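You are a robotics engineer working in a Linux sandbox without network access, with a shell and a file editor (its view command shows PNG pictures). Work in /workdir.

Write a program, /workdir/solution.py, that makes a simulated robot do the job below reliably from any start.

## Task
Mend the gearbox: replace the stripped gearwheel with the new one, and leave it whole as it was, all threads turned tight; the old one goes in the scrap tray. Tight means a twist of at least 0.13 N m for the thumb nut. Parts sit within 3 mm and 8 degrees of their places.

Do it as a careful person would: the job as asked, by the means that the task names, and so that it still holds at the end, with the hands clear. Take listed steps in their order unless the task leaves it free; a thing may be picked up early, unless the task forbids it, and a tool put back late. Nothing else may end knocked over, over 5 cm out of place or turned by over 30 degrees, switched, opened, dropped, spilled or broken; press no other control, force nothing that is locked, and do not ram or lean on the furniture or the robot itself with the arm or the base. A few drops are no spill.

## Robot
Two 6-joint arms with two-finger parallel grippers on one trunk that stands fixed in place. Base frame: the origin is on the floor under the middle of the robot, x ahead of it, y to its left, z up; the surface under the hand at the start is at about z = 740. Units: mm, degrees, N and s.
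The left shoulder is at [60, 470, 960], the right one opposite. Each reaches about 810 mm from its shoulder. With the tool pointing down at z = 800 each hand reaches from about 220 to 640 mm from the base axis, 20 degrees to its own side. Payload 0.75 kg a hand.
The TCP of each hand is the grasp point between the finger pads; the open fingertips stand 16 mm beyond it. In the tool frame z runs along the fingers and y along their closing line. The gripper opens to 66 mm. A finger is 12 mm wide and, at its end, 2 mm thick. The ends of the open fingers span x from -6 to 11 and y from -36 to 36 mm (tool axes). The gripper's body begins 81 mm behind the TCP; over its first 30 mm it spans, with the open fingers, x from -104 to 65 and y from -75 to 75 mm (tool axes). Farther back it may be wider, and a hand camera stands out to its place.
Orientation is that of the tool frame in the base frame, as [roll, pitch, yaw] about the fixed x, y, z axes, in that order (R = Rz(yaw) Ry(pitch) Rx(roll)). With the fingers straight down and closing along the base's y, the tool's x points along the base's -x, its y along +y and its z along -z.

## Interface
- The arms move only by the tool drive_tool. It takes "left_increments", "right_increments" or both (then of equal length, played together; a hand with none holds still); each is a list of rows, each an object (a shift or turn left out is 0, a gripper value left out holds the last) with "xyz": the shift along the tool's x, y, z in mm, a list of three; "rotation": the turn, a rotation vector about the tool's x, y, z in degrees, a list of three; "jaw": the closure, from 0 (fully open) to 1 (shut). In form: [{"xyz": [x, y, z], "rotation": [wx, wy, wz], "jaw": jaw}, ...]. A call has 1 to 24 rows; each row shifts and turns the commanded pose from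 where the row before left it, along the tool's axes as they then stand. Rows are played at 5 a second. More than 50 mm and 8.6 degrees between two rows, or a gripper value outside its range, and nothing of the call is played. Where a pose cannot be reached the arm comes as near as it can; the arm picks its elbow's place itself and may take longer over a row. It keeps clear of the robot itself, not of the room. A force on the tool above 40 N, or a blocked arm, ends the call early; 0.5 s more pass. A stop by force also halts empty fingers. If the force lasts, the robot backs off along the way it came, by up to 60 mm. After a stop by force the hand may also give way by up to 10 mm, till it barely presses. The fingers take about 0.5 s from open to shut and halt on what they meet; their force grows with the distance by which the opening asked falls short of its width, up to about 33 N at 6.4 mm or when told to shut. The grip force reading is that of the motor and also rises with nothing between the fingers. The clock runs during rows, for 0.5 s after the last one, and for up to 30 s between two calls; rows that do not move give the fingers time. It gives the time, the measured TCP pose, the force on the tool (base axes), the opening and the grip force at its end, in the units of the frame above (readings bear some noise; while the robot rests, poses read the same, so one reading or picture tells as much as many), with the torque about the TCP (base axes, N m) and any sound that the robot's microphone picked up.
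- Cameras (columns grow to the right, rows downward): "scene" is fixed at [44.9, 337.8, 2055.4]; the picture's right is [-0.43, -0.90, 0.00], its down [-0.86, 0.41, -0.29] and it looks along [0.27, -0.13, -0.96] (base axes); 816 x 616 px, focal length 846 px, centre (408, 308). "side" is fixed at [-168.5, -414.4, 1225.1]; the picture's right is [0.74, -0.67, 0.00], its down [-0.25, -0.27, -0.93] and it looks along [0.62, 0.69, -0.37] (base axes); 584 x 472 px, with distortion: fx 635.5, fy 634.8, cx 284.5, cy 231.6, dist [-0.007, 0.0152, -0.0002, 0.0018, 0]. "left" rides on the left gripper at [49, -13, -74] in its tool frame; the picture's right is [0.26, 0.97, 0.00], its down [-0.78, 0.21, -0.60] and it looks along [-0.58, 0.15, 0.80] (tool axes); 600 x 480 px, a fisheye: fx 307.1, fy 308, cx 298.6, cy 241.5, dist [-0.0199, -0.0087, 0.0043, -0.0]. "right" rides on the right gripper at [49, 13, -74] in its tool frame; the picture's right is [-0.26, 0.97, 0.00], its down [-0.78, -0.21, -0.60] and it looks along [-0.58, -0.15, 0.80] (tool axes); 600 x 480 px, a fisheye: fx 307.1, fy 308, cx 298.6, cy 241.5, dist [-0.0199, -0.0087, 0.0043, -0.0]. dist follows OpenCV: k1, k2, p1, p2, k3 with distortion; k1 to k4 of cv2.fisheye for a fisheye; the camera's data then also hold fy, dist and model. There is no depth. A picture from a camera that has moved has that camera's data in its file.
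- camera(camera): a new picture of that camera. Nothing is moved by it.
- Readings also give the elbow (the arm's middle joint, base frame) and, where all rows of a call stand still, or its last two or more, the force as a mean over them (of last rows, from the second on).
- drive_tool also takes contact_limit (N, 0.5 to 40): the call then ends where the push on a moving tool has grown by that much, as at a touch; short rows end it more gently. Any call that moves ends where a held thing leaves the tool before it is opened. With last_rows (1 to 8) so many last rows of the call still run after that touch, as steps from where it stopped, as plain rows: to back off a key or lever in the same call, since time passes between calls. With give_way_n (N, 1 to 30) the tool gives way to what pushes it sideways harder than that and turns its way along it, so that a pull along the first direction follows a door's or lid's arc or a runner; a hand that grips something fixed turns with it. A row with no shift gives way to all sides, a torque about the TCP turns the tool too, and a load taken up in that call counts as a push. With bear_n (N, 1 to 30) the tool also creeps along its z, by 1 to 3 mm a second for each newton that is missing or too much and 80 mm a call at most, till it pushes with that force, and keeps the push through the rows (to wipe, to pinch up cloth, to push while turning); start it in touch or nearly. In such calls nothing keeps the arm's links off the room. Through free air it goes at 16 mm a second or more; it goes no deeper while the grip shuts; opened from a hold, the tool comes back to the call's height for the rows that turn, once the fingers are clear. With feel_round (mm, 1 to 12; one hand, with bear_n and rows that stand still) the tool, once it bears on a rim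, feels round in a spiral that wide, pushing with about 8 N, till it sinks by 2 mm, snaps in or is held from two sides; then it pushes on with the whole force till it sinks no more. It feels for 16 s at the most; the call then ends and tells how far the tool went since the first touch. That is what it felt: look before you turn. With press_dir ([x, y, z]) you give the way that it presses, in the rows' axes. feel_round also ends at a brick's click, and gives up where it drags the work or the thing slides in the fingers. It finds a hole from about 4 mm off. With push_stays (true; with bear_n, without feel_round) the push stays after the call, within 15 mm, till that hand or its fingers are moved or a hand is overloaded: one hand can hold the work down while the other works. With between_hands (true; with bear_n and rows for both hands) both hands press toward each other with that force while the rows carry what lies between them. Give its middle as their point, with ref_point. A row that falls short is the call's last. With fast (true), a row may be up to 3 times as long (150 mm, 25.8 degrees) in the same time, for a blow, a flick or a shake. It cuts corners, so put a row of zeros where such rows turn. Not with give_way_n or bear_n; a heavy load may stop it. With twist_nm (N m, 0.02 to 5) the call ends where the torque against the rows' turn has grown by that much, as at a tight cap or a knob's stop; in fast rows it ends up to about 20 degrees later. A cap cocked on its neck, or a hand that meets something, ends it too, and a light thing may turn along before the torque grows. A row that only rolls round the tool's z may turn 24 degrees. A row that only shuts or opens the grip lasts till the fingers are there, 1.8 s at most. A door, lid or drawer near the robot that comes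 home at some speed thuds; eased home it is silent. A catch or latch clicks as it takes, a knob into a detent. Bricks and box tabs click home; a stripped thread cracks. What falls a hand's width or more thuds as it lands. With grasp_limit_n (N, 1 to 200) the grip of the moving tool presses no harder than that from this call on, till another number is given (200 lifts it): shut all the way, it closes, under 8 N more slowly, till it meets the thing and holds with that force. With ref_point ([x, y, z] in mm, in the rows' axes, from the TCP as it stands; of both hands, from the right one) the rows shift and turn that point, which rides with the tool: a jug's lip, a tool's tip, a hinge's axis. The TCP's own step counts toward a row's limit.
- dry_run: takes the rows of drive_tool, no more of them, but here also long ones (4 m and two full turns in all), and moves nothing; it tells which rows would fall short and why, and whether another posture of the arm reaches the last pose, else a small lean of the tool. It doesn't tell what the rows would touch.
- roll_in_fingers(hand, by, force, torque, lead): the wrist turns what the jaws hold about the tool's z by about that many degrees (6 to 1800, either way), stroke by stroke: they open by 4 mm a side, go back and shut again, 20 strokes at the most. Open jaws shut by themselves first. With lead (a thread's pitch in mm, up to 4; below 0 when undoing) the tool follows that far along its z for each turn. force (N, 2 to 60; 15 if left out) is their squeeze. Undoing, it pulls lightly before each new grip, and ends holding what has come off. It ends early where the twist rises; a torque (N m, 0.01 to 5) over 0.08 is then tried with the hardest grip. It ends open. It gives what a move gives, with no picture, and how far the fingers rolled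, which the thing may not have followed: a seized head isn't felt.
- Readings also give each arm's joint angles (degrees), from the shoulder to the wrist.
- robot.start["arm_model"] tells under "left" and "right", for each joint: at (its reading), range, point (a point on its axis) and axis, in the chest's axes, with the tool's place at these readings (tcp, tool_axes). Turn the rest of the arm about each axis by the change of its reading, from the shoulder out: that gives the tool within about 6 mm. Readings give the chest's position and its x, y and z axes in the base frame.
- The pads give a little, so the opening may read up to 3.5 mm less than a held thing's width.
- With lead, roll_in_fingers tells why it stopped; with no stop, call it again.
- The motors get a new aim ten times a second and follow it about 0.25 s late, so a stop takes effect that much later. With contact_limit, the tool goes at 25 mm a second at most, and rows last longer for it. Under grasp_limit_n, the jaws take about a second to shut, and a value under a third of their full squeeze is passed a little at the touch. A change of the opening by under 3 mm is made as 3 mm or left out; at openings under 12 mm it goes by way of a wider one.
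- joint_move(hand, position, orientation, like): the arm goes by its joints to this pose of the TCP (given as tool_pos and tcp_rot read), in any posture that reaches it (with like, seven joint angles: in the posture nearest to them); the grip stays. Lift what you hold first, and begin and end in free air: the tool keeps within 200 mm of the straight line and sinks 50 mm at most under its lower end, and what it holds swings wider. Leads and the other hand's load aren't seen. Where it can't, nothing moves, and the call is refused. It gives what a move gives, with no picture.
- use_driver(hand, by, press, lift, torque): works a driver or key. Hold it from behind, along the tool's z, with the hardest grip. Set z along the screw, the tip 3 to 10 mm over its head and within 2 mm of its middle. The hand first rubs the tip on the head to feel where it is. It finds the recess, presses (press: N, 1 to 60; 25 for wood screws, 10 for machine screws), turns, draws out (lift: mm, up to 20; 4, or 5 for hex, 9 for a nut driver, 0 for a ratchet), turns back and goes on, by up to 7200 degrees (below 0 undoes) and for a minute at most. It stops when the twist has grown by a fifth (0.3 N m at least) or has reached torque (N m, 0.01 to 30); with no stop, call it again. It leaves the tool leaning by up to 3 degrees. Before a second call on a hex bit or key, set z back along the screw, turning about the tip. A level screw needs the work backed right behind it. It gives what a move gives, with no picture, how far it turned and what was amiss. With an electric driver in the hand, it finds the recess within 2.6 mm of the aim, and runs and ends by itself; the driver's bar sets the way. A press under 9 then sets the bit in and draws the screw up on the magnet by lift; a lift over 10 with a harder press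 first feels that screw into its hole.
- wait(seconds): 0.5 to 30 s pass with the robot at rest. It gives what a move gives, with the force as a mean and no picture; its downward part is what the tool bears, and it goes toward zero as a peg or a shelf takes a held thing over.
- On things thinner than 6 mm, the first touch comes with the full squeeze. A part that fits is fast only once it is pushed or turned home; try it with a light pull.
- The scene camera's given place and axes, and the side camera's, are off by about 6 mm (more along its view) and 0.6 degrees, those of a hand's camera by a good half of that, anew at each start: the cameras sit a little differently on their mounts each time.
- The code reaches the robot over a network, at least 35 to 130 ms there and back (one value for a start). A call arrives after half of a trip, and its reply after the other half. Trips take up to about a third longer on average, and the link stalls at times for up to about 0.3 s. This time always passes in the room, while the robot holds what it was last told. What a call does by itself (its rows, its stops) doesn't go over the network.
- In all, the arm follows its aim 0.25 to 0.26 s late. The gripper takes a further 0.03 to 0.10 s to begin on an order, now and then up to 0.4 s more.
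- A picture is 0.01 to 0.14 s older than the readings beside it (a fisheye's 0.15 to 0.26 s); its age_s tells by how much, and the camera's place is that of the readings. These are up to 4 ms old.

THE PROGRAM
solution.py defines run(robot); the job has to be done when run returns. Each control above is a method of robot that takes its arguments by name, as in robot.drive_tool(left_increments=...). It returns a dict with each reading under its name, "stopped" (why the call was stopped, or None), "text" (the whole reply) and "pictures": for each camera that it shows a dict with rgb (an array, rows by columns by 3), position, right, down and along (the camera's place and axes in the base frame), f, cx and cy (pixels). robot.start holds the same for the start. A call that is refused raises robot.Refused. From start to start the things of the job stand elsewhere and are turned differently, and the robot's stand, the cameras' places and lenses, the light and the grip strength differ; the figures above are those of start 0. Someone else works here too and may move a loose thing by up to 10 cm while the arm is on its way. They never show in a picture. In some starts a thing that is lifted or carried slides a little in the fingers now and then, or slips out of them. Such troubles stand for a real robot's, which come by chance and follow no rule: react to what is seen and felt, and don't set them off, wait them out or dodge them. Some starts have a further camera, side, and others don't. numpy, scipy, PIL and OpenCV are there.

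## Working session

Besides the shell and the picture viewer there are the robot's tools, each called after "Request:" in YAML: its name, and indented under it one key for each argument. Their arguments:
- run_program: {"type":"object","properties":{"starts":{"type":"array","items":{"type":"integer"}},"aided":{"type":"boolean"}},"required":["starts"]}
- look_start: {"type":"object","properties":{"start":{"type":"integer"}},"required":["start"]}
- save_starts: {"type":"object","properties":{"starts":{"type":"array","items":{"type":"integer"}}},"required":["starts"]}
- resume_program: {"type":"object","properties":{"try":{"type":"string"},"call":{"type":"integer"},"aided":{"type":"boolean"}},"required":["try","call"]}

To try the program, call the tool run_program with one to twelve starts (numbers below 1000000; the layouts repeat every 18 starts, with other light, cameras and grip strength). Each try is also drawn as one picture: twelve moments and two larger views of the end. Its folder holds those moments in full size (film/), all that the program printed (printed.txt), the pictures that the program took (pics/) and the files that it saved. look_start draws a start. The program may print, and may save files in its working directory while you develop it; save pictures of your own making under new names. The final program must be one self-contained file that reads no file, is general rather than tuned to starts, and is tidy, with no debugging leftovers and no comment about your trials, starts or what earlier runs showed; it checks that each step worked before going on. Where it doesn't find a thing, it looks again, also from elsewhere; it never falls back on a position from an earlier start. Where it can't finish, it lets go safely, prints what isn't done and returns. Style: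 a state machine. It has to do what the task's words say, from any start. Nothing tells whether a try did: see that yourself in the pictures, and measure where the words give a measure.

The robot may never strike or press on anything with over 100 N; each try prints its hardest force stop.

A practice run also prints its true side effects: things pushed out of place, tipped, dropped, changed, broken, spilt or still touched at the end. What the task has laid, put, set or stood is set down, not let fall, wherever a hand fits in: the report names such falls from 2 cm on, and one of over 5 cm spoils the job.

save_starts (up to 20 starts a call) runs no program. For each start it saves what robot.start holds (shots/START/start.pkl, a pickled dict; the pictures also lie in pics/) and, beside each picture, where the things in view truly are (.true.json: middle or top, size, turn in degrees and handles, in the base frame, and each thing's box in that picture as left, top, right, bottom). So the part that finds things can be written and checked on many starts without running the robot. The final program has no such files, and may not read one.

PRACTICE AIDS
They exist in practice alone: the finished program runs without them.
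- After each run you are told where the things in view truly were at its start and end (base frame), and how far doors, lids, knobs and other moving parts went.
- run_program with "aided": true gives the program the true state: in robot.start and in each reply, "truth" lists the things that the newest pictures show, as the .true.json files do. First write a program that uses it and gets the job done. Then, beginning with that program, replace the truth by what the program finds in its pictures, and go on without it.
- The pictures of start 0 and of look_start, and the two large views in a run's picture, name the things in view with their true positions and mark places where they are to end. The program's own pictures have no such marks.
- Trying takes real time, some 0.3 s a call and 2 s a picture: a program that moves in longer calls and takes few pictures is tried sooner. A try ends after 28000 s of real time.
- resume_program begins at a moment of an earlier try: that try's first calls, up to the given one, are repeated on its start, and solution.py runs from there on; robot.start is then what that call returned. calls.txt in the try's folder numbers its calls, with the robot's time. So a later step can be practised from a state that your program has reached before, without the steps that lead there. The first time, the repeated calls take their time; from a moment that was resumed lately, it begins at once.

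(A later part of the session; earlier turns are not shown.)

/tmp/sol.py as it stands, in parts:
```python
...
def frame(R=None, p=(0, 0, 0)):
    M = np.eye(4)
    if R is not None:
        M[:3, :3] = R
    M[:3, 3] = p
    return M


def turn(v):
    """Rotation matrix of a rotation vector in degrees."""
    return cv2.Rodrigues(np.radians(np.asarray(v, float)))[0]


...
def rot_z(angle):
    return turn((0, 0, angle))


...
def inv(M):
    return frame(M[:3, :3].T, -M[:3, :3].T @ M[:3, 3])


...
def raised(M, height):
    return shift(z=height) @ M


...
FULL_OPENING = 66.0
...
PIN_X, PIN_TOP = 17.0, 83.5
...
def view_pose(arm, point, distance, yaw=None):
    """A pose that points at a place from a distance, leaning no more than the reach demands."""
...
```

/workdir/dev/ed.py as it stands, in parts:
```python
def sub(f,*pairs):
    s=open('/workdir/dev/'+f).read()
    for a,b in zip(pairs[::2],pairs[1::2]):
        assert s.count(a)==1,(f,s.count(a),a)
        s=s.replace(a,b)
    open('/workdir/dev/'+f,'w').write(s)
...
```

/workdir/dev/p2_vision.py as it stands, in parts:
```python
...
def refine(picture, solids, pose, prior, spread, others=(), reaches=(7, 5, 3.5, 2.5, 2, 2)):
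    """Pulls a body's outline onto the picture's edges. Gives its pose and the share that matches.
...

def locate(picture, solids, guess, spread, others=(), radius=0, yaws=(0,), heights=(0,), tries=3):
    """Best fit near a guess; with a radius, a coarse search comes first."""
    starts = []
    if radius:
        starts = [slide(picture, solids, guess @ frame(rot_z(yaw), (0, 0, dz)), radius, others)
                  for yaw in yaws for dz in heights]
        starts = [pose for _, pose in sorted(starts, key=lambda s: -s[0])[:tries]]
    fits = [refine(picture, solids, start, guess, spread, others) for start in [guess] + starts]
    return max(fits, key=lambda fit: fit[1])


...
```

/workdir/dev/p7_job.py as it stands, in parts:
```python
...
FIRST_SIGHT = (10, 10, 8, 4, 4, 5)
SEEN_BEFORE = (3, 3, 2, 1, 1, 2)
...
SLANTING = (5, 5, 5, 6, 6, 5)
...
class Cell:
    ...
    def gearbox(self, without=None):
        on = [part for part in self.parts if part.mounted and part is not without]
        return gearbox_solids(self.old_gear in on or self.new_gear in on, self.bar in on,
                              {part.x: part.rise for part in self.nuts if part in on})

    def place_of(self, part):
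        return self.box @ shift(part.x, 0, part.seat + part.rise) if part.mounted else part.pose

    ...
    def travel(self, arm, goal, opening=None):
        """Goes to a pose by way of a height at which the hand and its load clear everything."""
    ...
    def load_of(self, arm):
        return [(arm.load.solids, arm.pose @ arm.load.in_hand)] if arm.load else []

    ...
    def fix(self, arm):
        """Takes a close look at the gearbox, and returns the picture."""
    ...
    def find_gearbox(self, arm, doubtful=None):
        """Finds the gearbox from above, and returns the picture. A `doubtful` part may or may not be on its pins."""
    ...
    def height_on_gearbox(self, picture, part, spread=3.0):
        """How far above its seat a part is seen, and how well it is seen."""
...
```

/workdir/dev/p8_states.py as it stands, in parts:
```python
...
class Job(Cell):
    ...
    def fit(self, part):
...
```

```bash
cd /workdir/dev; sed -n 1,290p p7_job.py
```

```text
from p6_hand import *
from collections import Counter
from contextlib import suppress
from enum import Enum, auto
# ------------------------------------------------------------------ the cell: what is where, and handling it

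TRAVEL_HEIGHT = BOARD_TOP + 150
SIDE_LIMIT = 505.0  # the hands go no farther to the side than about their own shoulders
EASY_REACH, LEANING_REACH = 548.0, 635.0
# How far a thing may lie from where it is expected: x, y, z in mm and the turns about them in degrees.
FIRST_SIGHT = (10, 10, 8, 4, 4, 5)
SEEN_BEFORE = (3, 3, 2, 1, 1, 2)
LYING = (5, 5, 4, 1.2, 1.2, 5)
SLANTING = (5, 5, 5, 6, 6, 5)
IN_FINGERS = (3, 0.7, 3, 2, 2.5, 2)
GOOD_FIT = 0.55
HARDEST_GRIP = 200
TRAY_SOLIDS = [Solid(0, 0, 0, 22, (50, 50))]
TRAY_FLOOR = 4.0


@dataclass(eq=False)
class Part:
    """A part of the gearbox. It is mounted, in a hand, or lies loose at `pose`."""
    name: str
    solids: list
    look: Look
    width: float
    pinch_height: float
    squeeze: float
    x: float = 0.0
    seat: float = 0.0
    guide_top: float = 0.0
    mounted: bool = True
    rise: float = 0.0
    turns_left: float = 0.0
    pose: object = None
    in_hand: object = None
    parking: object = None
    put_away: bool = False

    @property
    def thread(self):
        return THREAD_LENGTH if self.look is NUT_LOOK else 0.0

    def slipped_on(self):
        """Notes that it has been slid onto its pins, as far as it goes without turning."""
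        self.mounted, self.rise, self.turns_left = True, self.thread, self.thread / THREAD_PITCH

    @property
    def round(self):
        return np.isscalar(self.look.half)

    @property
    def in_place(self):
        return self.mounted and self.rise < self.thread + 3

    @property
    def radius(self):
        return float(np.max(self.look.half))


def nut(name, x):
    return Part(name, nut_solids(), NUT_LOOK, 25.5, 7.0, 15, x, NUT_SEAT, STUD_TOP)


def gear(name, look, mounted):
    return Part(name, gear_solids(), look, 48.5, 4.5, 25, PIN_X, GEAR_SEAT, PIN_TOP, mounted)


class Cell:
    """The robot's knowledge of the workplace, and its ways of looking at things and moving them."""

    def __init__(self, robot):
        self.robot = robot
        self.left, self.right = Arm(robot, "left"), Arm(robot, "right")
        self.nuts = [nut("left thumb nut", -STUD_X), nut("right thumb nut", STUD_X)]
        self.bar = Part("bearing bar", bar_solids(), BAR_LOOK, 21.3, 4.5, 30, 0.0, BAR_SEAT, STUD_TOP)
        self.old_gear = gear("stripped gearwheel", OLD_GEAR_LOOK, True)
        self.new_gear = gear("new gearwheel", NEW_GEAR_LOOK, False)
        self.parts = self.nuts + [self.bar, self.old_gear, self.new_gear]
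        self.table = FreeSpace((400, self.left.shoulder[1] - 30))
        self.board = self.box = self.tray = None

    # ---- what stands where

    def gearbox(self, without=None):
        on = [part for part in self.parts if part.mounted and part is not without]
        return gearbox_solids(self.old_gear in on or self.new_gear in on, self.bar in on,
                              {part.x: part.rise for part in self.nuts if part in on})

    def place_of(self, part):
        return self.box @ shift(part.x, 0, part.seat + part.rise) if part.mounted else part.pose

    def loose(self):
        return [part for part in self.parts if not part.mounted and part.in_hand is None and part.pose is not None]

    def awkwardness(self, arm, pose, opening, part, tray=True):
        """A cost for a pose at which the hand takes or leaves a part: stretch, lean, twist and crowding."""
        points = apply(pose, hand_points(opening))
        bodies = [(self.gearbox(without=part), self.box)] + [(TRAY_SOLIDS, self.tray)] * tray \
            + [(other.solids[:1], other.pose) for other in self.loose() if other is not part]
        across = self.board[:3, 1] * np.sign(self.board[0, 1])
        beyond_board = ((points - self.board[:3, 3]) @ across).max() - BOARD_LOOK.half[1]
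        twisted = abs(wrap(yaw_of(pose) - arm.bearing(pose[:3, 3])))
        return (1.5 * max(0.0, arm.span(pose) - EASY_SPAN) + 0.6 * tilt_of(pose) + 0.03 * twisted + 99 * (twisted > 165)
                + 3 * max(0.0, 10 - clearance(points, bodies)) + 0.3 * max(0.0, beyond_board - 25))

    def yaws_for(self, arm, part, place):
        if part.round:
            return arm.bearing(place[:3, 3]) + np.arange(-150, 151, 15)
        return heading(place[:3, 0]) + np.array([0, 180])

    def choose_grasp(self, arm, part, place):
        """The cost, yaw and lean of the best grasp of a part at a place."""
        point = apply(place, (0, 0, part.pinch_height))
        choices = []
        for lean in LEANS:
            if choices and min(choices)[0] < 0.6 * lean:
                break
            for yaw in self.yaws_for(arm, part, place):
                pose = grasp_pose(point, yaw, lean)
                slope = np.degrees(abs(pose[:3, 1] @ place[:3, 2]))
                choices.append((self.awkwardness(arm, pose, part.width + 16, part) + 4 * max(0.0, slope - 2), yaw, lean))
        return min(choices)

    def choose_parking(self, part):
        """A free place on the table for a part. The small parts leave room for the bar."""
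        grid, room = self.table.grid, self.table.radii() - part.radius
        for other in self.parts:
            point = other.pose[:3, 3] if other in self.loose() else other.parking if other is self.bar else None
            if other is not part and point is not None:
                room = np.minimum(room, np.linalg.norm((grid - point)[..., :2], axis=2) - other.radius - part.radius)
        distance = np.linalg.norm((grid - self.box[:3, 3])[..., :2], axis=2)
        reach = np.linalg.norm((grid - self.left.shoulder)[..., :2], axis=2)
        merit = np.minimum(room, 32) - 0.03 * np.abs(distance - 260) - 0.1 * np.abs(reach - np.clip(reach, 280, 480))
        best = np.unravel_index(np.where(grid[..., 1] < SIDE_LIMIT, merit, -np.inf).argmax(), merit.shape)
        note("parking", part.name, grid[best], room[best])
        part.parking = grid[best]
        return room[best]

    def survey_table(self, arm):
        self.travel(arm, frame(pointing_down(0), (350, arm.shoulder[1] - 20, 1040)))
        picture = arm.picture()
        self.table.update(picture, self.load_of(arm))
        snap("parking", picture, arm, bare=self.table.bare.copy(), grid=self.table.grid)

    # ---- moving

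    def travel(self, arm, goal, opening=None):
        """Goes to a pose by way of a height at which the hand and its load clear everything."""
        if norm(gap(arm.pose, goal)[:2]) > 40 or abs(wrap(yaw_of(goal) - yaw_of(arm.pose))) > 30:
            if arm.pose[2, 3] < TRAVEL_HEIGHT - 12:
                arm.move(raised(arm.pose, TRAVEL_HEIGHT - arm.pose[2, 3]))
            if goal[2, 3] < TRAVEL_HEIGHT - 12:
                arm.move(raised(goal, TRAVEL_HEIGHT - goal[2, 3]), opening=opening)
        arm.move(goal, opening=opening)

    def rest(self, arm):
        home = frame(pointing_down(0), (290, arm.shoulder[1], 990))
        if norm(gap(arm.pose, home)[:3]) > 30:
            self.travel(arm, home)

    def make_way(self, arm):
        self.rest(self.right if arm is self.left else self.left)

    # ---- looking

    def scene_pictures(self):
        for camera in ("scene", "side"):
            if camera in self.robot.start["pictures"]:
                yield Picture(self.robot.camera(camera=camera)["pictures"][camera])

    def pictures_around(self, arm, point, distance):
        """Pictures of a place from above it and then from all around."""
        for x, y in ((0, 0), (0, 100), (0, -100), (-90, 0), (80, 0)):
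            aim = np.asarray(point) + (x, y, 0)
            aim[1] = np.clip(aim[1], -SIDE_LIMIT, SIDE_LIMIT)
            self.travel(arm, view_pose(arm, aim, distance))
            yield arm.picture()

    def load_of(self, arm):
        return [(arm.load.solids, arm.pose @ arm.load.in_hand)] if arm.load else []

    def accept_gearbox(self, arm, seen):
        """The gearbox stands level on the board, so what it seems to lack of that is the arm's own error."""
        before = arm.pose
        arm.correct(levelled(seen, BOARD_TOP) @ inv(seen) @ before)
        new = levelled(arm.pose @ inv(before) @ seen, BOARD_TOP)
        note("      fix", gap(before, arm.pose)[2:5], "box", gap(self.box, new)[[0, 1, 5]], "tool", apply(inv(new), arm.pose[:3, 3]))
        self.box = new

    def fix(self, arm):
        """Takes a close look at the gearbox, and returns the picture."""
        picture, solids, others = arm.picture(), self.gearbox(), self.load_of(arm)
        seen, score = locate(picture, solids, self.box, SEEN_BEFORE, others, 10)
        if score < GOOD_FIT + 0.15:
            note("   weak", score)
            wider = locate(picture, solids, self.box, FIRST_SIGHT, others, 50, (-4, 0, 4), (-4, 0, 4))
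            if wider[1] > score + 0.05:
                seen, score = wider
        snap("fix", picture, arm, G=self.box, M=seen, S=solids, others=others)
        note("   score", score)
        if score < GOOD_FIT:
            raise Trouble("the gearbox is not where it was")
        self.accept_gearbox(arm, seen)
        picture.pose = arm.pose @ arm.mount
        return picture

    def learn_roll(self, arm):
        """Measures the offset of the wrist's roll: with it wrong, the gearbox seems to shift as the hand passes over."""
        centre, views = apply(self.box, (0, 0, 60)), []
        for side in (-60, 60):
            self.travel(arm, view_pose(arm, centre + rot_z(arm.bearing(centre)) @ (0, side, 0), 130))
            self.fix(arm)
            views.append((arm.joints, inv(arm.pose) @ self.box))
        tools = [arm.forward(joints + arm.offsets)[0] for joints, _ in views]
        boxes = [levelled(tool @ seen) for tool, (_, seen) in zip(tools, views)]
        way = gap(*tools)[:2]
        seen_way = gap(*[box @ inv(seen) for box, (_, seen) in zip(boxes, views)])[:2] - gap(*boxes)[:2]
        error = wrap(heading(seen_way) - heading(way))
        note("   roll", error, norm(seen_way) - norm(way), gap(*boxes))
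        if abs(error) > 14 or abs(norm(seen_way) - norm(way)) > 5 or abs(gap(*boxes)[5]) > 1.5:
            raise Trouble("the gearbox has moved between two looks")
        arm.offsets[5] += error * arm.clockwise
        arm.roll_known, self.box = True, levelled(arm.pose @ views[1][1], BOARD_TOP)

    def gearbox_guesses(self, picture):
        """Ever more poses at which to search: the last one, those of the blue bar, then all around."""
        yield [self.box]
        if self.bar.mounted:
            for _, pose in find_shapes(picture, GEARBOX_LOOK, self.box[:3, 3], 150, BOARD_TOP, 0.6)[:2]:
                yield [pose @ frame(rot_z(180 * (pose[:3, 0] @ self.box[:3, 0] < 0)))]
        yield [shift(x, y) @ self.box @ frame(rot_z(yaw))
               for x in range(-100, 101, 50) for y in range(-100, 101, 50) for yaw in range(-40, 41, 8)]

    def find_gearbox(self, arm, doubtful=None):
        """Finds the gearbox from above, and returns the picture. A `doubtful` part may or may not be on its pins."""
        self.make_way(arm)
        solids = self.gearbox()
        for picture in self.pictures_around(arm, apply(self.box, (0, 0, 60)), 130):
            others = self.load_of(arm)
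            if doubtful:
                others.append((doubtful.solids, self.box @ shift(doubtful.x, 0, doubtful.seat + doubtful.thread)))
            for guesses in self.gearbox_guesses(picture):
                if len(guesses) > 1:
                    slid = sorted((slide(picture, solids, guess, 45, others) for guess in guesses), key=lambda s: -s[0])
                    guesses = [levelled(pose, BOARD_TOP) for _, pose in slid[:5]]
                seen, score = max((locate(picture, solids, guess, FIRST_SIGHT, others, 50, (-4, 0, 4), (-8, 0, 8))
                                   for guess in guesses), key=lambda fit: fit[1])
                snap("findbox", picture, arm, G=self.box, M=seen, S=solids, others=others)
                note("   find box", score)
                if score > GOOD_FIT + 0.1:
                    self.accept_gearbox(arm, seen)
                    if not arm.roll_known:
                        self.learn_roll(arm)
                        return self.find_gearbox(arm, doubtful)
                    picture.pose = arm.pose @ arm.mount
                    return picture
        raise Trouble("the gearbox cannot be found")

    def floor_at(self, point):
        on_board = (np.abs(apply(inv(self.board), point)[:2]) < BOARD_LOOK.half).all()
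        return BOARD_TOP if on_board else TABLE_TOP

    def spot(self, picture, part, radius):
        """The pose of a loose part that a hand's picture shows within `radius` of its last place, or None."""
        centre = part.pose[:3, 3]
        found = [pose for _, pose in find_shapes(picture, part.look, centre, radius, self.floor_at(centre), 0.6)[:6]]
        taken = [self.place_of(other)[:2, 3] for other in self.parts
                 if other is not part and other.look is part.look and other.in_hand is None]
        for pose in sorted(found, key=lambda pose: norm(pose[:3, 3] - centre)):
            if pose[:3, 0] @ part.pose[:3, 0] < 0:
                pose = pose @ frame(rot_z(180))
            seen, score = locate(picture, part.solids, pose, (5, 5, 8, 1.2, 1.2, 5), (), 8, (0,), (-9, 0, 9))
            if score < GOOD_FIT + 0.2:
                slants = [seen @ frame(turn(rot_z(way) @ (12, 0, 0)), (0, 0, dz)) for way in range(0, 360, 60) for dz in (0, 5)]
                slanted = max((refine(picture, part.solids, start, start, SLANTING) for start in slants), key=lambda fit: fit[1])
                note("   slanted", score, slanted[1], tilt_of(slanted[0]))
                if slanted[1] > score + 0.1:
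                    seen, score = slanted
            snap("spot", picture, None, G=pose, M=seen, S=part.solids)
            note("   spot", part.name, score, gap(part.pose, seen))
            if score > GOOD_FIT and not any(norm(seen[:2, 3] - xy) < 16 for xy in taken):
                return seen
        return None

    def notice_neighbours(self, picture, part):
        for other in self.loose():
            if other is not part and other is not self.old_gear and norm(gap(part.pose, other.pose)[:2]) < 250:
```

```bash
cd /workdir/dev; sed -n 291,540p p7_job.py
```

```text
                seen = self.spot(picture, other, 120)
                other.pose = other.pose if seen is None else seen

    def find_part(self, arm, part):
        """Finds a loose part near its last place or, failing that, wherever the fixed cameras show its like."""
        self.make_way(arm)
        for picture in self.pictures_around(arm, part.pose[:3, 3], 165):
            seen = self.spot(picture, part, 220)
            if seen is not None:
                part.pose = seen
                return self.notice_neighbours(picture, part)
        self.rest(arm)
        last = part.pose
        for overview in list(self.scene_pictures()):
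            for _, part.pose in find_shapes(overview, part.look, self.board[:3, 3], 500, TABLE_TOP, 0.7)[:4]:
                if arm.reach(part.pose[:3, 3]) < 700:
                    seen = self.spot(next(self.pictures_around(arm, part.pose[:3, 3], 165)), part, 60)
                    if seen is not None:
                        part.pose = seen
                        return
        part.pose = last
        raise Trouble(f"the {part.name} cannot be found")

    def look_closer(self, arm, part):
        if part.mounted:
            self.fix(arm)
            return
        picture = arm.picture()
        seen, score = locate(picture, part.solids, part.pose, LYING, (), 20, (0,), (-3, 0, 3))
        snap("closer", picture, arm, G=part.pose, M=seen, S=part.solids)
        note("   closer", score, gap(part.pose, seen))
        if score < GOOD_FIT - 0.1:
            raise Trouble(f"the {part.name} is not where it was")
        part.pose = seen

    def check_hold(self, arm, picture=None):
        """Sees how the load sits in the fingers. Tells whether it is held square and deep enough to be fitted."""
        part = arm.load
        if arm.opening < part.width - 5:
            raise Trouble(f"the {part.name} has slipped out")
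        picture, guess = picture or arm.picture(), arm.pose @ part.in_hand
        seen, score = locate(picture, part.solids, guess, IN_FINGERS, (), 14, (0,), (-4, 0, 4))
        snap("held", picture, arm, G=guess, M=seen, S=part.solids)
        note("   held", score, "chg", gap(part.in_hand, inv(arm.pose) @ seen), "at", (inv(arm.pose) @ seen)[:3, 3], arm.opening)
        if score < GOOD_FIT - 0.1:
            return False
        part.in_hand = inv(arm.pose) @ seen
        off = apply(part.in_hand, (0, 0, part.pinch_height)) - PINCH
        return tilt_of(part.in_hand) < 12 and abs(off[0]) < 7 and -3 < off[2] < 6

    def height_on_gearbox(self, picture, part, spread=3.0):
        """How far above its seat a part is seen, and how well it is seen."""
        body = [(self.gearbox(without=part), self.box)]
        seat = self.box @ shift(part.x, 0, part.seat)
        fits = [refine(picture, part.solids, raised(seat, part.rise + dz), raised(seat, part.rise),
                       (0.3, 0.3, spread, 0.5, 0.5, 0.3), body, (4, 3, 2, 2)) for dz in spread * np.arange(-1, 1.1, 0.5)]
        seen, score = max(fits, key=lambda fit: fit[1])
        note("   height", part.name, seen[2, 3] - seat[2, 3], score)
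        return seen[2, 3] - seat[2, 3], score

    # ---- taking and leaving

    def close_on(self, arm, part, yaw, lean, squeeze):
        """Comes down on a part in steps, each with a fresh look, and shuts the fingers on it."""
        def grasp():
            place = self.place_of(part)
            along = yaw if part.round else yaw + wrap(heading(place[:3, 0]) - yaw, 180)
            return grasp_pose(apply(place, (0, 0, part.pinch_height)), along, lean)

        for height in (55, 18):
            self.travel(arm, raised(grasp(), height), opening=min(FULL_OPENING, part.width + 18))
            self.look_closer(arm, part)
        arm.move(grasp(), step=8)
        arm.settle(grasp(), loose=1.5)
        note("   grasp", part.name, yaw, lean, gap(grasp(), arm.pose))
        arm.shut(squeeze)
        if abs(arm.opening - part.width) > 4:
            raise Trouble(f"the fingers have missed the {part.name}")

    def lift(self, arm, part):
        """Draws a gripped part straight up, off its pins if it is on any, and sees that it alone has come along."""
        start, from_pins = arm.pose, part.mounted
        height = 12 + from_pins * (part.guide_top - part.seat - part.rise)
        part.pose = self.place_of(part)
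        arm.load, part.in_hand, part.mounted, part.put_away = part, inv(start) @ part.pose, False, False
        arm.move(raised(start, height), step=4, learn=False)
        picture = arm.picture()
        if from_pins:
            body, score = max((locate(picture, self.gearbox(), guess, SEEN_BEFORE, self.load_of(arm), 10)
                               for guess in (self.box, arm.pose @ inv(start) @ self.box)), key=lambda fit: fit[1])
            risen = gap(self.box @ shift(part.x), body @ shift(part.x))[2]
            note("   LIFTED", part.name, gap(start, arm.pose)[2], score, risen)
            if gap(start, arm.pose)[2] - risen * (score > GOOD_FIT) < 0.35 * height:
                arm.move(start, step=4, learn=False)
                part.mounted = True
                self.let_go(arm, part)
                raise Trouble(f"the {part.name} sticks to the gearbox")
        self.check_hold(arm, picture)
        arm.move(raised(start, height + 15))

    def pick_up(self, arm, part):
        if arm.load is part:
            return
        if part.mounted:
            self.find_gearbox(arm)
        else:
            self.find_part(arm, part)
        _, yaw, lean = self.choose_grasp(arm, part, self.place_of(part))
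        note("   grasp cost", _)
        self.close_on(arm, part, yaw, lean, part.squeeze)
        self.lift(arm, part)

    def let_go(self, arm, part, spare=12):
        start = arm.pose
        arm.open(part.width + spare)
        arm.load = part.in_hand = None
        arm.move(raised(start, 35), step=12)

    def set_down(self, arm, part, point, tray=True):
        """Lowers the load till it stands at a point, and lets go of it."""
        def pose_for(yaw, lean):
            tool = carried_level(part.in_hand, point, yaw)
            return frame(turn(-lean * tool[:3, 1]), point + (0, 0, 0.012 * lean * part.radius)) @ shift(*-point) @ tool

        spare = 12 if tray else 8
        _, yaw, lean = min((self.awkwardness(arm, pose_for(yaw, lean), part.width + spare, part, tray) + lean, yaw, lean)
                           for yaw in arm.bearing(point) + np.arange(-90, 91, 15) for lean in LEANS[:5])
        self.travel(arm, raised(pose_for(yaw, lean), 35))
        self.check_hold(arm)
        goal = pose_for(yaw, lean)
        arm.move(raised(goal, 9), step=10)
        arm.settle(moved(goal, np.r_[8 * arm.drift(point), 0, 0, 0]), loose=4, tries=2)
        arm.dip(5 - gap(arm.pose, goal)[2])
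        note("   set down", part.name, yaw, lean, gap(goal, arm.pose))
        if gap(goal, arm.pose)[2] > 5:
            self.table.bar(point)
            raise Trouble(f"the {part.name} has not come down to the surface")
        part.pose = levelled(arm.pose @ part.in_hand, point[2])
        self.let_go(arm, part, spare)

    def park(self, arm, part):
        """Puts a part on the table, after a look from beside the place to see that it is still free."""
        self.pick_up(arm, part)
        self.choose_parking(part)
        for _ in range(3):
            planned = part.parking
            self.travel(arm, frame(pointing_down(0), (planned[0], planned[1] - 60 - part.radius, TRAVEL_HEIGHT)))
            picture = arm.picture()
            self.table.update(picture, self.load_of(arm))
            snap("parking", picture, arm, bare=self.table.bare.copy(), grid=self.table.grid)
            if self.choose_parking(part) < 8:
                self.survey_table(arm)
                self.choose_parking(part)
            elif norm(part.parking - planned) < 40:
                break
        if self.choose_parking(part) < 2:
            raise Trouble(f"there is no free place for the {part.name}")
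        self.set_down(arm, part, part.parking)

    def slide_gearbox(self, target):
        """Takes the gearbox by its bar and shifts it with most of its weight borne, lest the board come along."""
        arm, bar = self.left, self.bar
        self.find_gearbox(arm)
        farther = max(self.box, target, key=lambda pose: arm.reach(pose[:3, 3]))
        here, self.box = self.box, farther
        _, yaw, lean = self.choose_grasp(arm, bar, self.place_of(bar))
        self.box = here
        self.close_on(arm, bar, yaw + heading(here[:3, 0]) - heading(farther[:3, 0]), lean, HARDEST_GRIP)
        hold = inv(self.box) @ arm.pose
        try:
            for pose, step in ((self.box, 3), (target, 6)):
                arm.move(raised(pose @ hold, 8 * (arm.reach(pose[:3, 3]) / 470) ** 2), step=step, learn=False)
                note("   slid", gap(pose @ hold, arm.pose))
            arm.move(raised(target @ hold, -1), step=3, learn=False)
        finally:
            self.box = levelled(arm.pose @ inv(hold), BOARD_TOP)
        self.let_go(arm, bar, 20)
        self.find_gearbox(arm)

    def mount(self, arm, part):
        """Finds the tips of the pins with the part in the hand, slides it down on them and lets go."""
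        tip = apply(self.box, (part.x, 0, part.guide_top))
        seat = self.box @ shift(part.x, 0, part.seat)
        choices = []
        for yaw in self.yaws_for(arm, part, seat):
            pose = carried_level(part.in_hand, seat[:3, 3], yaw)
            reversed_ends = not part.round and (pose @ part.in_hand)[:3, 0] @ seat[:3, 0] < 0
            choices.append((self.awkwardness(arm, pose, part.width + 10, part) + 40 * reversed_ends, yaw))
        yaw = min(choices)[1]

        def holding(height, aside=(0, 0, 0)):
            point = apply(self.box, (part.x, 0, height)) + aside
            if part.round:
                return carried_level(part.in_hand, point, yaw)
            poses = [frame(self.box[:3, :3] @ rot_z(end), point) @ inv(part.in_hand) for end in (0, 180)]
            return min(poses, key=lambda pose: abs(wrap(yaw_of(pose) - yaw)))

        def above_tip():
            """The height of the part's highest hole over the tips."""
            holes = [(0, 0, 0)] if part.round else [(-STUD_X, 0, 0), (STUD_X, 0, 0)]
            P = apply(inv(self.box) @ arm.pose @ part.in_hand, holes)  # dev
            note("      holes", P.ravel())
            return apply(inv(self.box) @ arm.pose @ part.in_hand, holes)[:, 2].max() - part.guide_top

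        beside = pointing_down(yaw) @ (0, 24, 0) * (not part.round)
        self.travel(arm, holding(STUD_TOP + 30, beside))
        self.check_hold(arm, self.fix(arm))
        for attempt in range(10):
            arm.move(holding(part.guide_top + 5, beside))
            if not self.check_hold(arm, self.fix(arm)):
                raise Trouble(f"the {part.name} sits askew in the fingers")
            search = rot_z(137.5 * attempt) @ (0.35 * np.sqrt(max(0, attempt - 2)), 0, 0)
            drift = arm.drift(tip)
            arm.move(holding(part.guide_top, 4 * drift + search), step=10)
            arm.settle(holding(part.guide_top, 3.5 * drift + search), 0.7, 8, drift, 3 if part.round else 0.3)
            b = above_tip(), gap(holding(part.guide_top, 3.5 * drift + search), arm.pose)  # dev
            arm.dip(above_tip() + 5)
            self.check_hold(arm)
            note("PROBE", attempt, b, above_tip())
            if above_tip() < -2.4:
                break
            arm.move(holding(part.guide_top + 5), step=5, learn=False)
        else:
            raise Trouble(f"the {part.name} does not find its place")
        arm.move(holding(part.seat + part.thread - 2), step=3, learn=False)
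        self.check_hold(arm)
        note("   seated", above_tip() + part.guide_top - part.seat - part.thread)
        if above_tip() + part.guide_top > part.seat + part.thread + 4:
            raise Trouble(f"the {part.name} sticks above its seat")
        part.pose = arm.pose @ part.in_hand
        part.slipped_on()
        self.let_go(arm, part, 10)
        self.look_on_pins(self.fix(arm), part)
        if not part.in_place:
            raise Trouble(f"the {part.name} does not sit in its place")

    def look_on_pins(self, picture, part):
        part.slipped_on()
        height, score = self.height_on_gearbox(picture, part)
        part.mounted = score > GOOD_FIT - 0.15
        part.rise = part.rise if height < part.thread + 3 else height
```

```bash
cd /workdir/dev; cat p8_states.py; cat dev.py devlog.py stub.py build.py ed.py
```

```text
from p7_job import *
# ------------------------------------------------------------------ the job

STROKE = 330.0
STROKE_RISE = THREAD_PITCH * STROKE / 360
SEATED, TIGHT_ENOUGH, TIGHT = 0.07, 0.17, 0.21  # N m
TRIES = 8


class State(Enum):
    GET_READY = "getting ready"
    SURVEY = "finding the gearbox, the new gearwheel and the scrap tray"
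    DRAW_NEAR = "drawing the gearbox within reach"
    REMOVE_NUTS = "taking the thumb nuts off"
    REMOVE_BAR = "taking the bearing bar off"
    SCRAP_GEAR = "putting the stripped gearwheel in the scrap tray"
    FIT_GEAR = "fitting the new gearwheel"
    FIT_BAR = "fitting the bearing bar"
    FIT_NUTS = "screwing the thumb nuts tight"
    INSPECT = "checking the mended gearbox"
    PUT_BACK = "putting the gearbox back"
    RECOVER = "getting clear"
    GIVE_UP = "giving up"
    DONE = "done"


class Job(Cell):
    """The state machine. Each state returns the next one; after a Trouble it is entered again, by way of RECOVER."""

    def __init__(self, robot):
        super().__init__(robot)
        self.state = self.step = State.GET_READY
        self.troubles = Counter()
        self.home = None
        self.tight = set()

    def run(self):
        while self.state is not State.DONE:
            if self.state not in (State.RECOVER, State.GIVE_UP):
                self.step = self.state
            self.checkpoint()  # dev
            try:
                self.state = getattr(self, self.state.name.lower())()
            except (Trouble, self.robot.Refused) as trouble:
                print(f"While {self.state.value}: {trouble}.")
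                note("TROUBLE", trouble)
                self.troubles[self.step] += 1
                self.step = getattr(trouble, "go_back", None) or self.step
                self.state = State.RECOVER if max(self.troubles.values()) < TRIES else State.GIVE_UP

    # ---- states

    def get_ready(self):
        for arm in (self.left, self.right):
            arm.sync()
            self.rest(arm)
            arm.calibrate()
        return State.SURVEY

    def survey(self):
        arm = self.left
        for picture in self.overviews():
            self.board = self.best(self.board, picture, BOARD_LOOK, (420, 0), 400, 0.55)
            if self.board is not None:
                centre = self.board[:3, 3]
                self.box = self.best(self.box, picture, GEARBOX_LOOK, centre, 220, 0.8)
                self.tray = self.best(self.tray, picture, TRAY_LOOK, centre, 380, 0.7)
                self.new_gear.pose = self.best(self.new_gear.pose, picture, NEW_GEAR_LOOK, centre, 380, 0.85)
            if all(pose is not None for pose in (self.box, self.tray, self.new_gear.pose)):
                break
        else:
            raise Trouble("not everything is in sight")
        rough = self.box
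        picture = self.find_gearbox(arm)
        error = shift(*gap(rough, self.box)[:2])
        if norm(error[:3, 3]) < 40:
            self.board, self.tray, self.new_gear.pose = error @ self.board, error @ self.tray, error @ self.new_gear.pose
        ring = [(PIN_X + 20 * np.cos(a), side * 20 * np.sin(a), 70) for a in np.radians(range(50, 131, 10)) for side in (1, -1)]
        ochre = [np.nansum(log_colours(picture, apply(self.box @ frame(rot_z(end)), [ring])) @ YELLOW) for end in (0, 180)]
        note("ochre", ochre)
        self.box = self.home = self.box @ frame(rot_z(180 * np.argmax(ochre)))
        self.survey_table(arm)
        if self.choose_parking(self.bar) < 2:
            raise Trouble("there is no room on the table")
        return State.DRAW_NEAR

    def draw_near(self):
        gear = self.new_gear
        target = self.working_place()
        note("work place", gap(self.box, target)[[0, 1, 5]])
        here, self.box = self.box, target
        cost, _, lean = self.choose_grasp(self.left, gear, gear.pose)
        self.box = here
        in_the_way = self.swept_clearance(target, gear.pose[None, :3, 3]) < gear.radius + 12
        if self.left.load or lean or cost > 20 or in_the_way:
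            self.park(self.left, gear)
        if norm(gap(self.box, target)) > 8:
            self.slide_gearbox(target)
            if self.overreach(self.box) > 12:
                raise Trouble("the gearbox is still out of reach")
        return State.REMOVE_NUTS

    def remove_nuts(self):
        for part in self.nuts:
            if part.mounted:
                self.unscrew(part)
            if not part.put_away:
                self.park(self.left, part)
                part.put_away = True
        return State.REMOVE_BAR

    def remove_bar(self):
        self.park(self.left, self.bar)
        return State.SCRAP_GEAR

    def scrap_gear(self):
        gear, box = self.old_gear, self.box
        arm = next((arm for arm in (self.left, self.right) if arm.load), None) or self.scrap_arm()
        try:
            self.pick_up(arm, gear)
            self.find_tray(arm)
            centre = apply(self.tray, (0, 0, TRAY_FLOOR))
            nearer = np.clip(arm.reach(centre) - 600, 0, 10) * unit((arm.shoulder - centre) * (1, 1, 0))
            self.set_down(arm, gear, centre + nearer, tray=False)
            seen = self.spot(self.find_tray(arm), gear, 60)
        finally:
            if arm is self.right:
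                self.box = box  # the two arms disagree by more than the gearbox has moved
        note("   in tray", seen is not None and apply(inv(self.tray), seen[:3, 3]))
        if seen is None or np.abs(apply(inv(self.tray), seen[:3, 3])[:2]).max() > 30:
            raise Trouble("the stripped gearwheel does not lie in the tray")
        return State.FIT_GEAR

    def fit_gear(self):
        self.fit(self.new_gear)
        return State.FIT_BAR

    def fit_bar(self):
        self.fit(self.bar)
        return State.FIT_NUTS

    def fit_nuts(self):
        for part in reversed(self.nuts):
            if part not in self.tight:
                self.fit(part)
                self.screw_down(part)
                self.tighten(part)
                self.tight.add(part)
        return State.INSPECT

    def inspect(self):
        picture = self.find_gearbox(self.left)
        for part in self.nuts:
            height, score = self.height_on_gearbox(picture, part, 1.5)
            if height > 3 or score < GOOD_FIT - 0.15:
                self.tight.discard(part)
                raise Trouble(f"the {part.name} is not down on the bar", State.FIT_NUTS)
        return State.PUT_BACK

    def put_back(self):
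        for _ in range(3):
            off = gap(self.box, self.home)
            note("   off home", off)
            if norm(off[:2]) < 18 and abs(off[5]) < 10:
                break
            self.slide_gearbox(self.home)
        else:
            raise Trouble("the gearbox does not go back to its place")
        for arm in (self.left, self.right):
            self.rest(arm)
        print("The gearbox is mended, and the stripped gearwheel lies in the scrap tray.")
        return State.DONE

    def recover(self):
        """Raises the hands, each either open or holding a part, and learns what has become of a lost part."""
        for arm in (self.left, self.right):
            part, start = arm.load, arm.pose
            if part and arm.opening < part.width - 5:
                self.lose(arm)
            if not arm.load:
                arm.relax()
                arm.open(arm.opening + 16)
            if start[2, 3] < TRAVEL_HEIGHT - 12:
                arm.move(raised(start, min(30, TRAVEL_HEIGHT - start[2, 3])), step=5, learn=False)
            if part and not arm.load and norm(gap(part.pose, self.box @ shift(part.x))[:2]) < 12:
                self.look_on_pins(self.find_gearbox(arm, part), part)
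        return self.step

    def give_up(self):
        for arm in (self.left, self.right):
            with suppress(Trouble, self.robot.Refused):
                if arm.load and arm.opening > arm.load.width - 5:
                    self.choose_parking(arm.load)
                    point = arm.load.parking if arm is self.left else apply(self.tray, (0, 0, TRAY_FLOOR))
                    self.set_down(arm, arm.load, point, tray=arm is self.left)
            with suppress(Trouble, self.robot.Refused):
                if not arm.load:
                    arm.open(arm.opening + 16)
                self.rest(arm)
        steps = list(State)
        print("Not done:", "; ".join(step.value for step in steps[steps.index(self.step):steps.index(State.RECOVER)]) + ".")
        return State.DONE

    # ---- the survey

    def overviews(self):
        for arm in (self.left, self.right):
            self.rest(arm)
        for picture in self.scene_pictures():
            snap("scene", picture)
            yield picture
        for arm in (self.left, self.right):
            self.make_way(arm)
            centre = (400, 0) if self.board is None else self.board[:2, 3]
            yield from self.pictures_around(arm, (centre[0], centre[1] + 0.2 * arm.shoulder[1], BOARD_TOP), 260)

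    @staticmethod
    def best(known, picture, look, centre, radius, least):
        if known is not None:
            return known
        found = find_shapes(picture, look, np.asarray(centre, float), radius, BOARD_TOP, least)
        note("   survey", look.half, [(round(s, 2), M[:2, 3]) for s, M in found[:2]])
        return found[0][1] if found else None

    def find_tray(self, arm):
        for picture in self.pictures_around(arm, self.tray[:3, 3], 190):
            snap("tray", picture, arm)
            found = self.best(None, picture, TRAY_LOOK, self.tray[:3, 3], 200, 0.6)
            if found is not None:
                self.tray = found
                return picture
        raise Trouble("the scrap tray cannot be found")

    # ---- the place to work at

    def scrap_arm(self):
        """The left arm does all the work, except that the right one serves a tray which is beyond its reach."""
        left, right = (arm.reach(self.tray[:3, 3]) for arm in (self.left, self.right))
        return self.left if left < max(right, LEANING_REACH + 25) else self.right

    def overreach(self, box):
        """By how much a gearbox at this pose lies too far from the arms that are to work on it."""
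        studs = max(self.left.reach(apply(box, (x, 0, 0))) for x in (-STUD_X, STUD_X))
        pin = self.scrap_arm().reach(apply(box, (PIN_X, 0, 0)))
        return max(0.0, studs - EASY_REACH) + 0.5 * max(0.0, pin - LEANING_REACH)

    def swept_clearance(self, target, points):
        foot, way = gearbox_solids(False, False, {})[:1], gap(self.box, target)
        return clearance(points * (1, 1, 0), [(foot, moved(self.box, way * t)) for t in (0.25, 0.5, 0.75, 1)])

    def working_place(self):
        """The nearest pose on the board at which the gearbox is within easy reach."""
        if self.overreach(self.box) < 6:
            return self.box
        corners = [(x, y, 0) for x in (-78, 78) for y in (-36, 36)]
        tray = apply(self.tray, TRAY_SOLIDS[0].rim[::4, :3])
        places = []
        for x, y, yaw in itertools.product(range(-160, 161, 10), range(-160, 161, 10), range(-30, 31, 10)):
            pose = moved(self.box, np.array((x, y, 0, 0, 0, yaw), float))
            if (np.abs(apply(inv(self.board) @ pose, corners)[:, :2]) < np.array(BOARD_LOOK.half) - 6).all():
                places.append((np.hypot(x, y) + abs(yaw) + 8 * self.overreach(pose), pose))
        places.sort(key=lambda place: place[0])
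        return next((pose for _, pose in places if self.swept_clearance(pose, tray) > 10), self.box)

    # ---- fitting parts

    def fit(self, part):
        arm = self.left
        if arm.load is part and self.check_hold(arm):
            self.find_gearbox(arm)
        elif arm.load is part:
            self.park(arm, part)
        if not part.in_place:
            self.pick_up(arm, part)
            self.mount(arm, part)

    def lose(self, arm):
        part = arm.load
        last = arm.pose @ part.in_hand
        part.pose = levelled(last, self.floor_at(last[:3, 3]))
        arm.load = part.in_hand = None
        note("   LOST", part.name, last[:3, 3])

    def grip_nut(self, part, twist, squeeze):
        """Grips a nut on its stud, on the wrist's axis and with the wrist turned by `twist` from its middle."""
        arm = self.left

        def grasp():
            top = apply(self.place_of(part), (0, 0, part.pinch_height + PINCH[2]))
            return frame(pointing_down(arm.bearing(top) + twist), top)

        turn_back = wrap(yaw_of(arm.pose) - arm.bearing(arm.pose[:3, 3])) - twist
        if norm(gap(arm.pose, grasp())[:3]) > 8:
            self.find_gearbox(arm)
            self.travel(arm, raised(grasp(), 25), opening=42)
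            self.fix(arm)
            arm.move(grasp(), step=8)
        else:
            arm.relax()
            arm.open(42)
            arm.spin(turn_back)
        height, score = self.height_on_gearbox(self.fix(arm), part, 1.5)
        if score < GOOD_FIT - 0.1:
            raise Trouble(f"the {part.name} is not on its stud")
        part.rise = max(0.0, height)
        arm.settle(grasp(), loose=1.3, tries=4)
        arm.shut(squeeze)
        if abs(arm.opening - part.width) > 3:
            raise Trouble(f"the fingers have missed the {part.name}")

    def unscrew(self, part):
        """Turns a nut till both the count of its turns and its seen height say that it is free, and lifts it."""
        arm = self.left
        for _ in range(12):
            self.grip_nut(part, -STROKE / 2, HARDEST_GRIP if part.rise < 0.5 else part.squeeze)
            arm.spin(-STROKE)
            part.turns_left += STROKE / 360
            free = min(part.rise + STROKE_RISE, part.turns_left * THREAD_PITCH) > THREAD_LENGTH + 0.25
            part.rise = min(THREAD_LENGTH, part.rise + STROKE_RISE)
            note("   undone", part.rise, arm.torque)
            if free:
                return self.lift(arm, part)
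        raise Trouble(f"the {part.name} does not come off")

    def turn_until(self, twist, step, farthest):
        """Turns the gripped nut on in steps till it resists with this twist. Gives the greatest twist felt."""
        felt = [0.0]
        while len(felt) * step <= farthest and felt[-1] < twist:
            self.left.spin(step)
            felt.append(self.left.felt_twist())
        note("   felt", step, np.array(felt[1:]), np.array(self.left.roll_samples[1 - len(felt):]).T)
        return max(felt)

    def screw_down(self, part):
        """Runs a nut down in whole strokes while it cannot yet be seated, then feels its way to the seat."""
        for _ in range(12):
            free_run = part.turns_left > STROKE / 360 + 0.3
            self.grip_nut(part, STROKE / 2, part.squeeze if free_run else HARDEST_GRIP)
            part.turns_left -= STROKE / 360
            if free_run:
                self.left.spin(STROKE, sink=1)
            elif self.turn_until(SEATED, 12, STROKE) >= SEATED:
                return
            part.rise = max(0.0, part.rise - STROKE_RISE)
        raise Trouble(f"the {part.name} does not come down on the bar")

    def tighten(self, part):
        """Tightens a seated nut in short strokes. The fingers close across the bar, so that the nut stays between them."""
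        arm, greatest = self.left, 0.0
        for stroke in range(5):
            across = heading(self.box[:3, 0]) + 20 - arm.bearing(self.place_of(part)[:3, 3])
            self.grip_nut(part, wrap(across, 180), HARDEST_GRIP)
            if part.rise > 3:
                raise Trouble(f"the {part.name} binds above the bar")
            greatest = max(greatest, self.turn_until(TIGHT, 3, 48))
            if greatest >= (TIGHT if stroke < 2 else TIGHT_ENOUGH):
                arm.relax()
                return self.let_go(arm, part, 16)
        raise Trouble(f"the {part.name} does not get tight")


def run(robot):
    Job(robot).run()
from p8_states import *
import devlog,pickle,os,time,glob
class Rob:
    def __init__(s,r,n=0): s.r=r;s.n=n;s.start=r.start;s.Refused=r.Refused;s.clock=0
    def __getattr__(s,k):
        f=getattr(s.r,k)
        def g(**kw):
            s.n+=1;x=f(**kw);s.clock=x.get('clock',s.clock)
            t=[l for l in x['text'].split('\n') if 'sound' in l.lower() or 'heard' in l.lower()]
            if t or x.get('stopped'): note('  !!',s.n,s.clock,x.get('stopped'),t);print('!!',s.n,x.get('stopped'),t)
            return x
        return g
def truth(job,*names):
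    T=job.robot.camera(camera='scene').get('truth',[])
    note('  TRUE',[(t['name'],t['centre'],t['yaw'],t['tilt']) for t in T if t['name'] in names])
def checkpoint(job,tag=None):
    r=job.robot;tag=tag or job.state.name
    note('==',tag,'call',r.n,'clock',r.clock)
    if job.state.name=='RECOVER': truth(job,'thumb nut','gearbox bed','bearing bar','gearwheel','stripped gearwheel','scrap tray')
    job.robot=job.left.robot=job.right.robot=None
    pickle.dump((job,r.n,[k for k in r.start['pictures']]),open('ck_%04d_%s.pkl'%(r.n,tag),'wb'))
    job.robot=job.left.robot=job.right.robot=r
    if job.state.name in STOP: raise SystemExit('stop')
Job.checkpoint=checkpoint
STOP=[]
def start(robot,stop=()):
    STOP[:]=stop
    job=Job(Rob(robot))
    try: job.run()
    except SystemExit as e: print('EXIT',e)
def restore(robot,run,call):
    job,n,cams=pickle.load(open(glob.glob('/workdir/runs/%s*/ck_%04d_*.pkl'%(run,call))[0],'rb'))
    r=Rob(robot,n);r.start=dict(robot.start,pictures=dict.fromkeys(cams));job.robot=job.left.robot=job.right.robot=r
    return job
def resume(robot,run,call,stop=()):
    STOP[:]=stop
    try: restore(robot,run,call).run()
    except SystemExit as e: print('EXIT',e)
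import numpy as np,pickle,os
np.set_printoptions(precision=2,suppress=True,linewidth=200)
STATE=dict(n=0,on=True,keep=True)
def note(*a):
    if STATE['on']:
        with open('log.txt','a') as f: print(*['%.2f'%x if isinstance(x,(float,np.floating)) else x for x in a],file=f)
def snap(tag,picture,arm=None,**kw):
    if not STATE['keep']: return
    import cv2
    STATE['n']+=1;os.makedirs('shots',exist_ok=True);p=picture
    d=dict(tag=tag,png=cv2.imencode('.png',p.rgb)[1],focal=p.focal,centre=p.centre,dist=p.dist,fisheye=p.fisheye,pose=p.pose,**kw)
    if arm is not None: d.update(mount=arm.mount,opening=arm.opening,read=arm.read,joints=arm.joints,offsets=arm.offsets.copy(),side=arm.side)
    pickle.dump(d,open('shots/%03d_%s.pkl'%(STATE['n'],tag),'wb'))
def record(arm,before,q,ways,step,learn):
    with open('moves.pkl','ab') as f: pickle.dump(dict(side=arm.side,before=before,q=q,after=arm.joints,way=ways[-1],n=len(ways),step=step,learn=learn,edge=arm.breakaway.copy(),load=arm.load and arm.load.name,reach=arm.reach(arm.read[:3,3]),err=(arm.read-arm.forward(q)[0])[:3,3]),f)
import sys;sys.path.insert(0,'/workdir/dev')
import dev
def run(robot): dev.start(robot)
"""concatenate p1..p8 into a self-contained solution (dev lines stripped)"""
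import re,ast,sys,subprocess
HEAD='''"""Mends the gearbox: nuts and bearing bar off, stripped gearwheel to the scrap tray, new one on, bar on, nuts tight.

The hand cameras measure everything relative to the fingers by fitting the parts' outlines to the pictures.
`Job` is the state machine; `Cell` knows what is where and handles parts; `Arm` steers one soft, sticky arm.
"""
import itertools
from collections import Counter
from contextlib import suppress
from dataclasses import dataclass
from enum import Enum, auto

import cv2
import numpy as np
from scipy.spatial.transform import Rotation
'''
def strip(src):
    tree=ast.parse(src);kill=set()
    for n in ast.walk(tree):
        if isinstance(n,(ast.Import,ast.ImportFrom)): kill|=set(range(n.lineno,n.end_lineno+1))
        if isinstance(n,ast.Expr) and isinstance(n.value,ast.Call) and getattr(n.value.func,'id','') in('note','snap','record'):
            kill|=set(range(n.lineno,n.end_lineno+1))
    return '\n'.join(l for i,l in enumerate(src.split('\n'),1) if i not in kill and not l.rstrip().endswith('# dev')).strip('\n')
import glob
parts=[strip(open(f).read()) for f in sorted(glob.glob('/workdir/dev/p[0-9]_*.py'))]
src=HEAD+'\n'+'\n\n\n'.join(parts)+'\n'
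if 'auto()' not in src: src=src.replace('Enum, auto','Enum')
src=re.sub(r'\n{4,}','\n\n\n',src)
tree=ast.parse(src)
# unused locals / names
for f in ast.walk(tree):
    if isinstance(f,ast.FunctionDef):
        st={n.id for n in ast.walk(f) if isinstance(n,ast.Name) and isinstance(n.ctx,ast.Store)}|{a.arg for a in f.args.args}
        ld={n.id for n in ast.walk(f) if isinstance(n,ast.Name) and isinstance(n.ctx,ast.Load)}
        u=st-ld-{'_','self'}
        if u: print('unused in',f.name,u)
words=re.findall(r'\w+',src)
from collections import Counter
c=Counter(words)
for n in ast.walk(tree):
    if isinstance(n,(ast.FunctionDef,ast.ClassDef)) and c[n.name]<2 and c[n.name.upper()]<1 and n.name!='run': print('unused def',n.name)
for n in tree.body:
    if isinstance(n,ast.Assign):
        for t in ast.walk(n.targets[0]):
            if isinstance(t,ast.Name) and c[t.id]<2: print('unused const',t.id)
for i,l in enumerate(src.split('\n'),1):
    if len(l)>125: print('long',i,len(l))
out=sys.argv[1] if len(sys.argv)>1 else '/workdir/solution.py'
open(out,'w').write(src);print(out,len(src.split('\n')),'lines')
def sub(f,*pairs):
    s=open('/workdir/dev/'+f).read()
    for a,b in zip(pairs[::2],pairs[1::2]):
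        assert s.count(a)==1,(f,s.count(a),a)
        s=s.replace(a,b)
    open('/workdir/dev/'+f,'w').write(s)
def between(f,a,b,new):
    s=open('/workdir/dev/'+f).read();assert s.count(a)==1,(a,s.count(a));i=s.index(a);j=s.index(b,i+1) if b else len(s)
    open('/workdir/dev/'+f,'w').write(s[:i]+new+s[j:])
```

```bash
cd /workdir/dev; python - <<'E'
from ed import *
sub('p8_states.py','''        picture = self.find_gearbox(self.left)
        for part in self.nuts:
            height, score = self.height_on_gearbox(picture, part, 1.5)
''','''        arm = self.left
        self.find_gearbox(arm)
        for part in self.nuts:
            self.travel(arm, view_pose(arm, self.place_of(part)[:3, 3], 60), opening=FULL_OPENING)
            height, score = self.height_on_gearbox(self.fix(arm), part, 1.5)
''',
'''        """Tightens a seated nut in short strokes. The fingers close across the bar, so that the nut stays between them."""''',
'''        """Tightens a seated nut in short strokes. The fingers close across the bar, so that it stays between them."""''')
sub('p7_job.py','''                slants = [seen @ frame(turn(rot_z(way) @ (12, 0, 0)), (0, 0, dz)) for way in range(0, 360, 60) for dz in (0, 5)]
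                slanted = max((refine(picture, part.solids, start, start, SLANTING) for start in slants), key=lambda fit: fit[1])
''','''                slants = [seen @ frame(turn(rot_z(way) @ (12, 0, 0)), (0, 0, dz))
                          for way in range(0, 360, 60) for dz in (0, 5)]
                slanted = best_fit(refine(picture, part.solids, start, start, SLANTING) for start in slants)
''',
'''                seen, score = max((locate(picture, solids, guess, FIRST_SIGHT, others, 50, (-4, 0, 4), (-8, 0, 8))
                                   for guess in guesses), key=lambda fit: fit[1])
''','''                seen, score = best_fit(locate(picture, solids, guess, FIRST_SIGHT, others, 50, (-4, 0, 4), (-8, 0, 8))
                                       for guess in guesses)
''',
'''        fits = [refine(picture, part.solids, raised(seat, part.rise + dz), raised(seat, part.rise),
                       (0.3, 0.3, spread, 0.5, 0.5, 0.3), body, (4, 3, 2, 2)) for dz in spread * np.arange(-1, 1.1, 0.5)]
        seen, score = max(fits, key=lambda fit: fit[1])
''','''        seen, score = best_fit(refine(picture, part.solids, raised(seat, part.rise + dz), raised(seat, part.rise),
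                                      (0.3, 0.3, spread, 0.5, 0.5, 0.3), body, (4, 3, 2, 2))
                               for dz in spread * np.arange(-1, 1.1, 0.5))
''',
'''            body, score = max((locate(picture, self.gearbox(), guess, SEEN_BEFORE, self.load_of(arm), 10)
                               for guess in (self.box, arm.pose @ inv(start) @ self.box)), key=lambda fit: fit[1])
''','''            body, score = best_fit(locate(picture, self.gearbox(), guess, SEEN_BEFORE, self.load_of(arm), 10)
                                   for guess in (self.box, arm.pose @ inv(start) @ self.box))
''')
sub('p2_vision.py','''def locate(picture''','''def best_fit(fits):
    return max(fits, key=lambda fit: fit[1])


def locate(picture''','''    fits = [refine(picture, solids, start, guess, spread, others) for start in [guess] + starts]
    return max(fits, key=lambda fit: fit[1])
''','''    return best_fit(refine(picture, solids, start, guess, spread, others) for start in [guess] + starts)
''')
E
python build.py /tmp/sol.py; cat summ.py; cp stub.py ../solution.py; nproc
```

```text
long 1492 128
/tmp/sol.py 1770 lines
import sys,glob,re,numpy as np
for d in sorted(glob.glob('/workdir/runs/%s*/'%sys.argv[1])):
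    L=open(d+'log.txt').read();st=None;pr={};
    for l in L.split('\n'):
        if l.startswith('== '): st=l.split()[1]
        if l.startswith('PROBE'): pr[st]=pr.get(st,0)+1
    felt=[(int(m[0]),[float(x) for x in m[1].split()]) for m in re.findall(r'felt (\d+) \[([^\]]*)\]',L)]
    tw=' '.join(('%d:%.2f'%(len(v),max(v)) if s==3 else '|%d:%.2f'%(len(v),max(v))) for s,v in felt)
    sc=[float(x) for x in re.findall(r'   score (\S+)',L)];hd=[float(x) for x in re.findall(r'   held (\S+)',L)]
    print(d.split('/')[-2],'probes',list(pr.values()),'twist',tw,'| fix %.2f held %.2f'%(min(sc),min(hd,default=0)),'roll',re.findall(r'roll (\S+)',L),'risen',max(map(float,re.findall(r'LIFTED .* (\S+)\n',L)),default=0),'insp',re.findall(r'height \w+ thumb nut (\S+)',L.split('== INSPECT')[-1])[:2] if '== INSPECT' in L else '')
2
```

```bash
cd /workdir/dev; sed -n 1492p /tmp/sol.py; python - <<'E'
from ed import *
sub('p8_states.py','''        ring = [(PIN_X + 20 * np.cos(a), side * 20 * np.sin(a), 70) for a in np.radians(range(50, 131, 10)) for side in (1, -1)]
''','''        ring = [(PIN_X + 20 * np.cos(a), y * np.sin(a), 70) for a in np.radians(range(50, 131, 10)) for y in (20, -20)]
''')
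E
python build.py; python -m pyflakes ../solution.py 2>&1 | head
```

```text
        ring = [(PIN_X + 20 * np.cos(a), side * 20 * np.sin(a), 70) for a in np.radians(range(50, 131, 10)) for side in (1, -1)]
/workdir/solution.py 1770 lines
python3.13: No module named pyflakes
```

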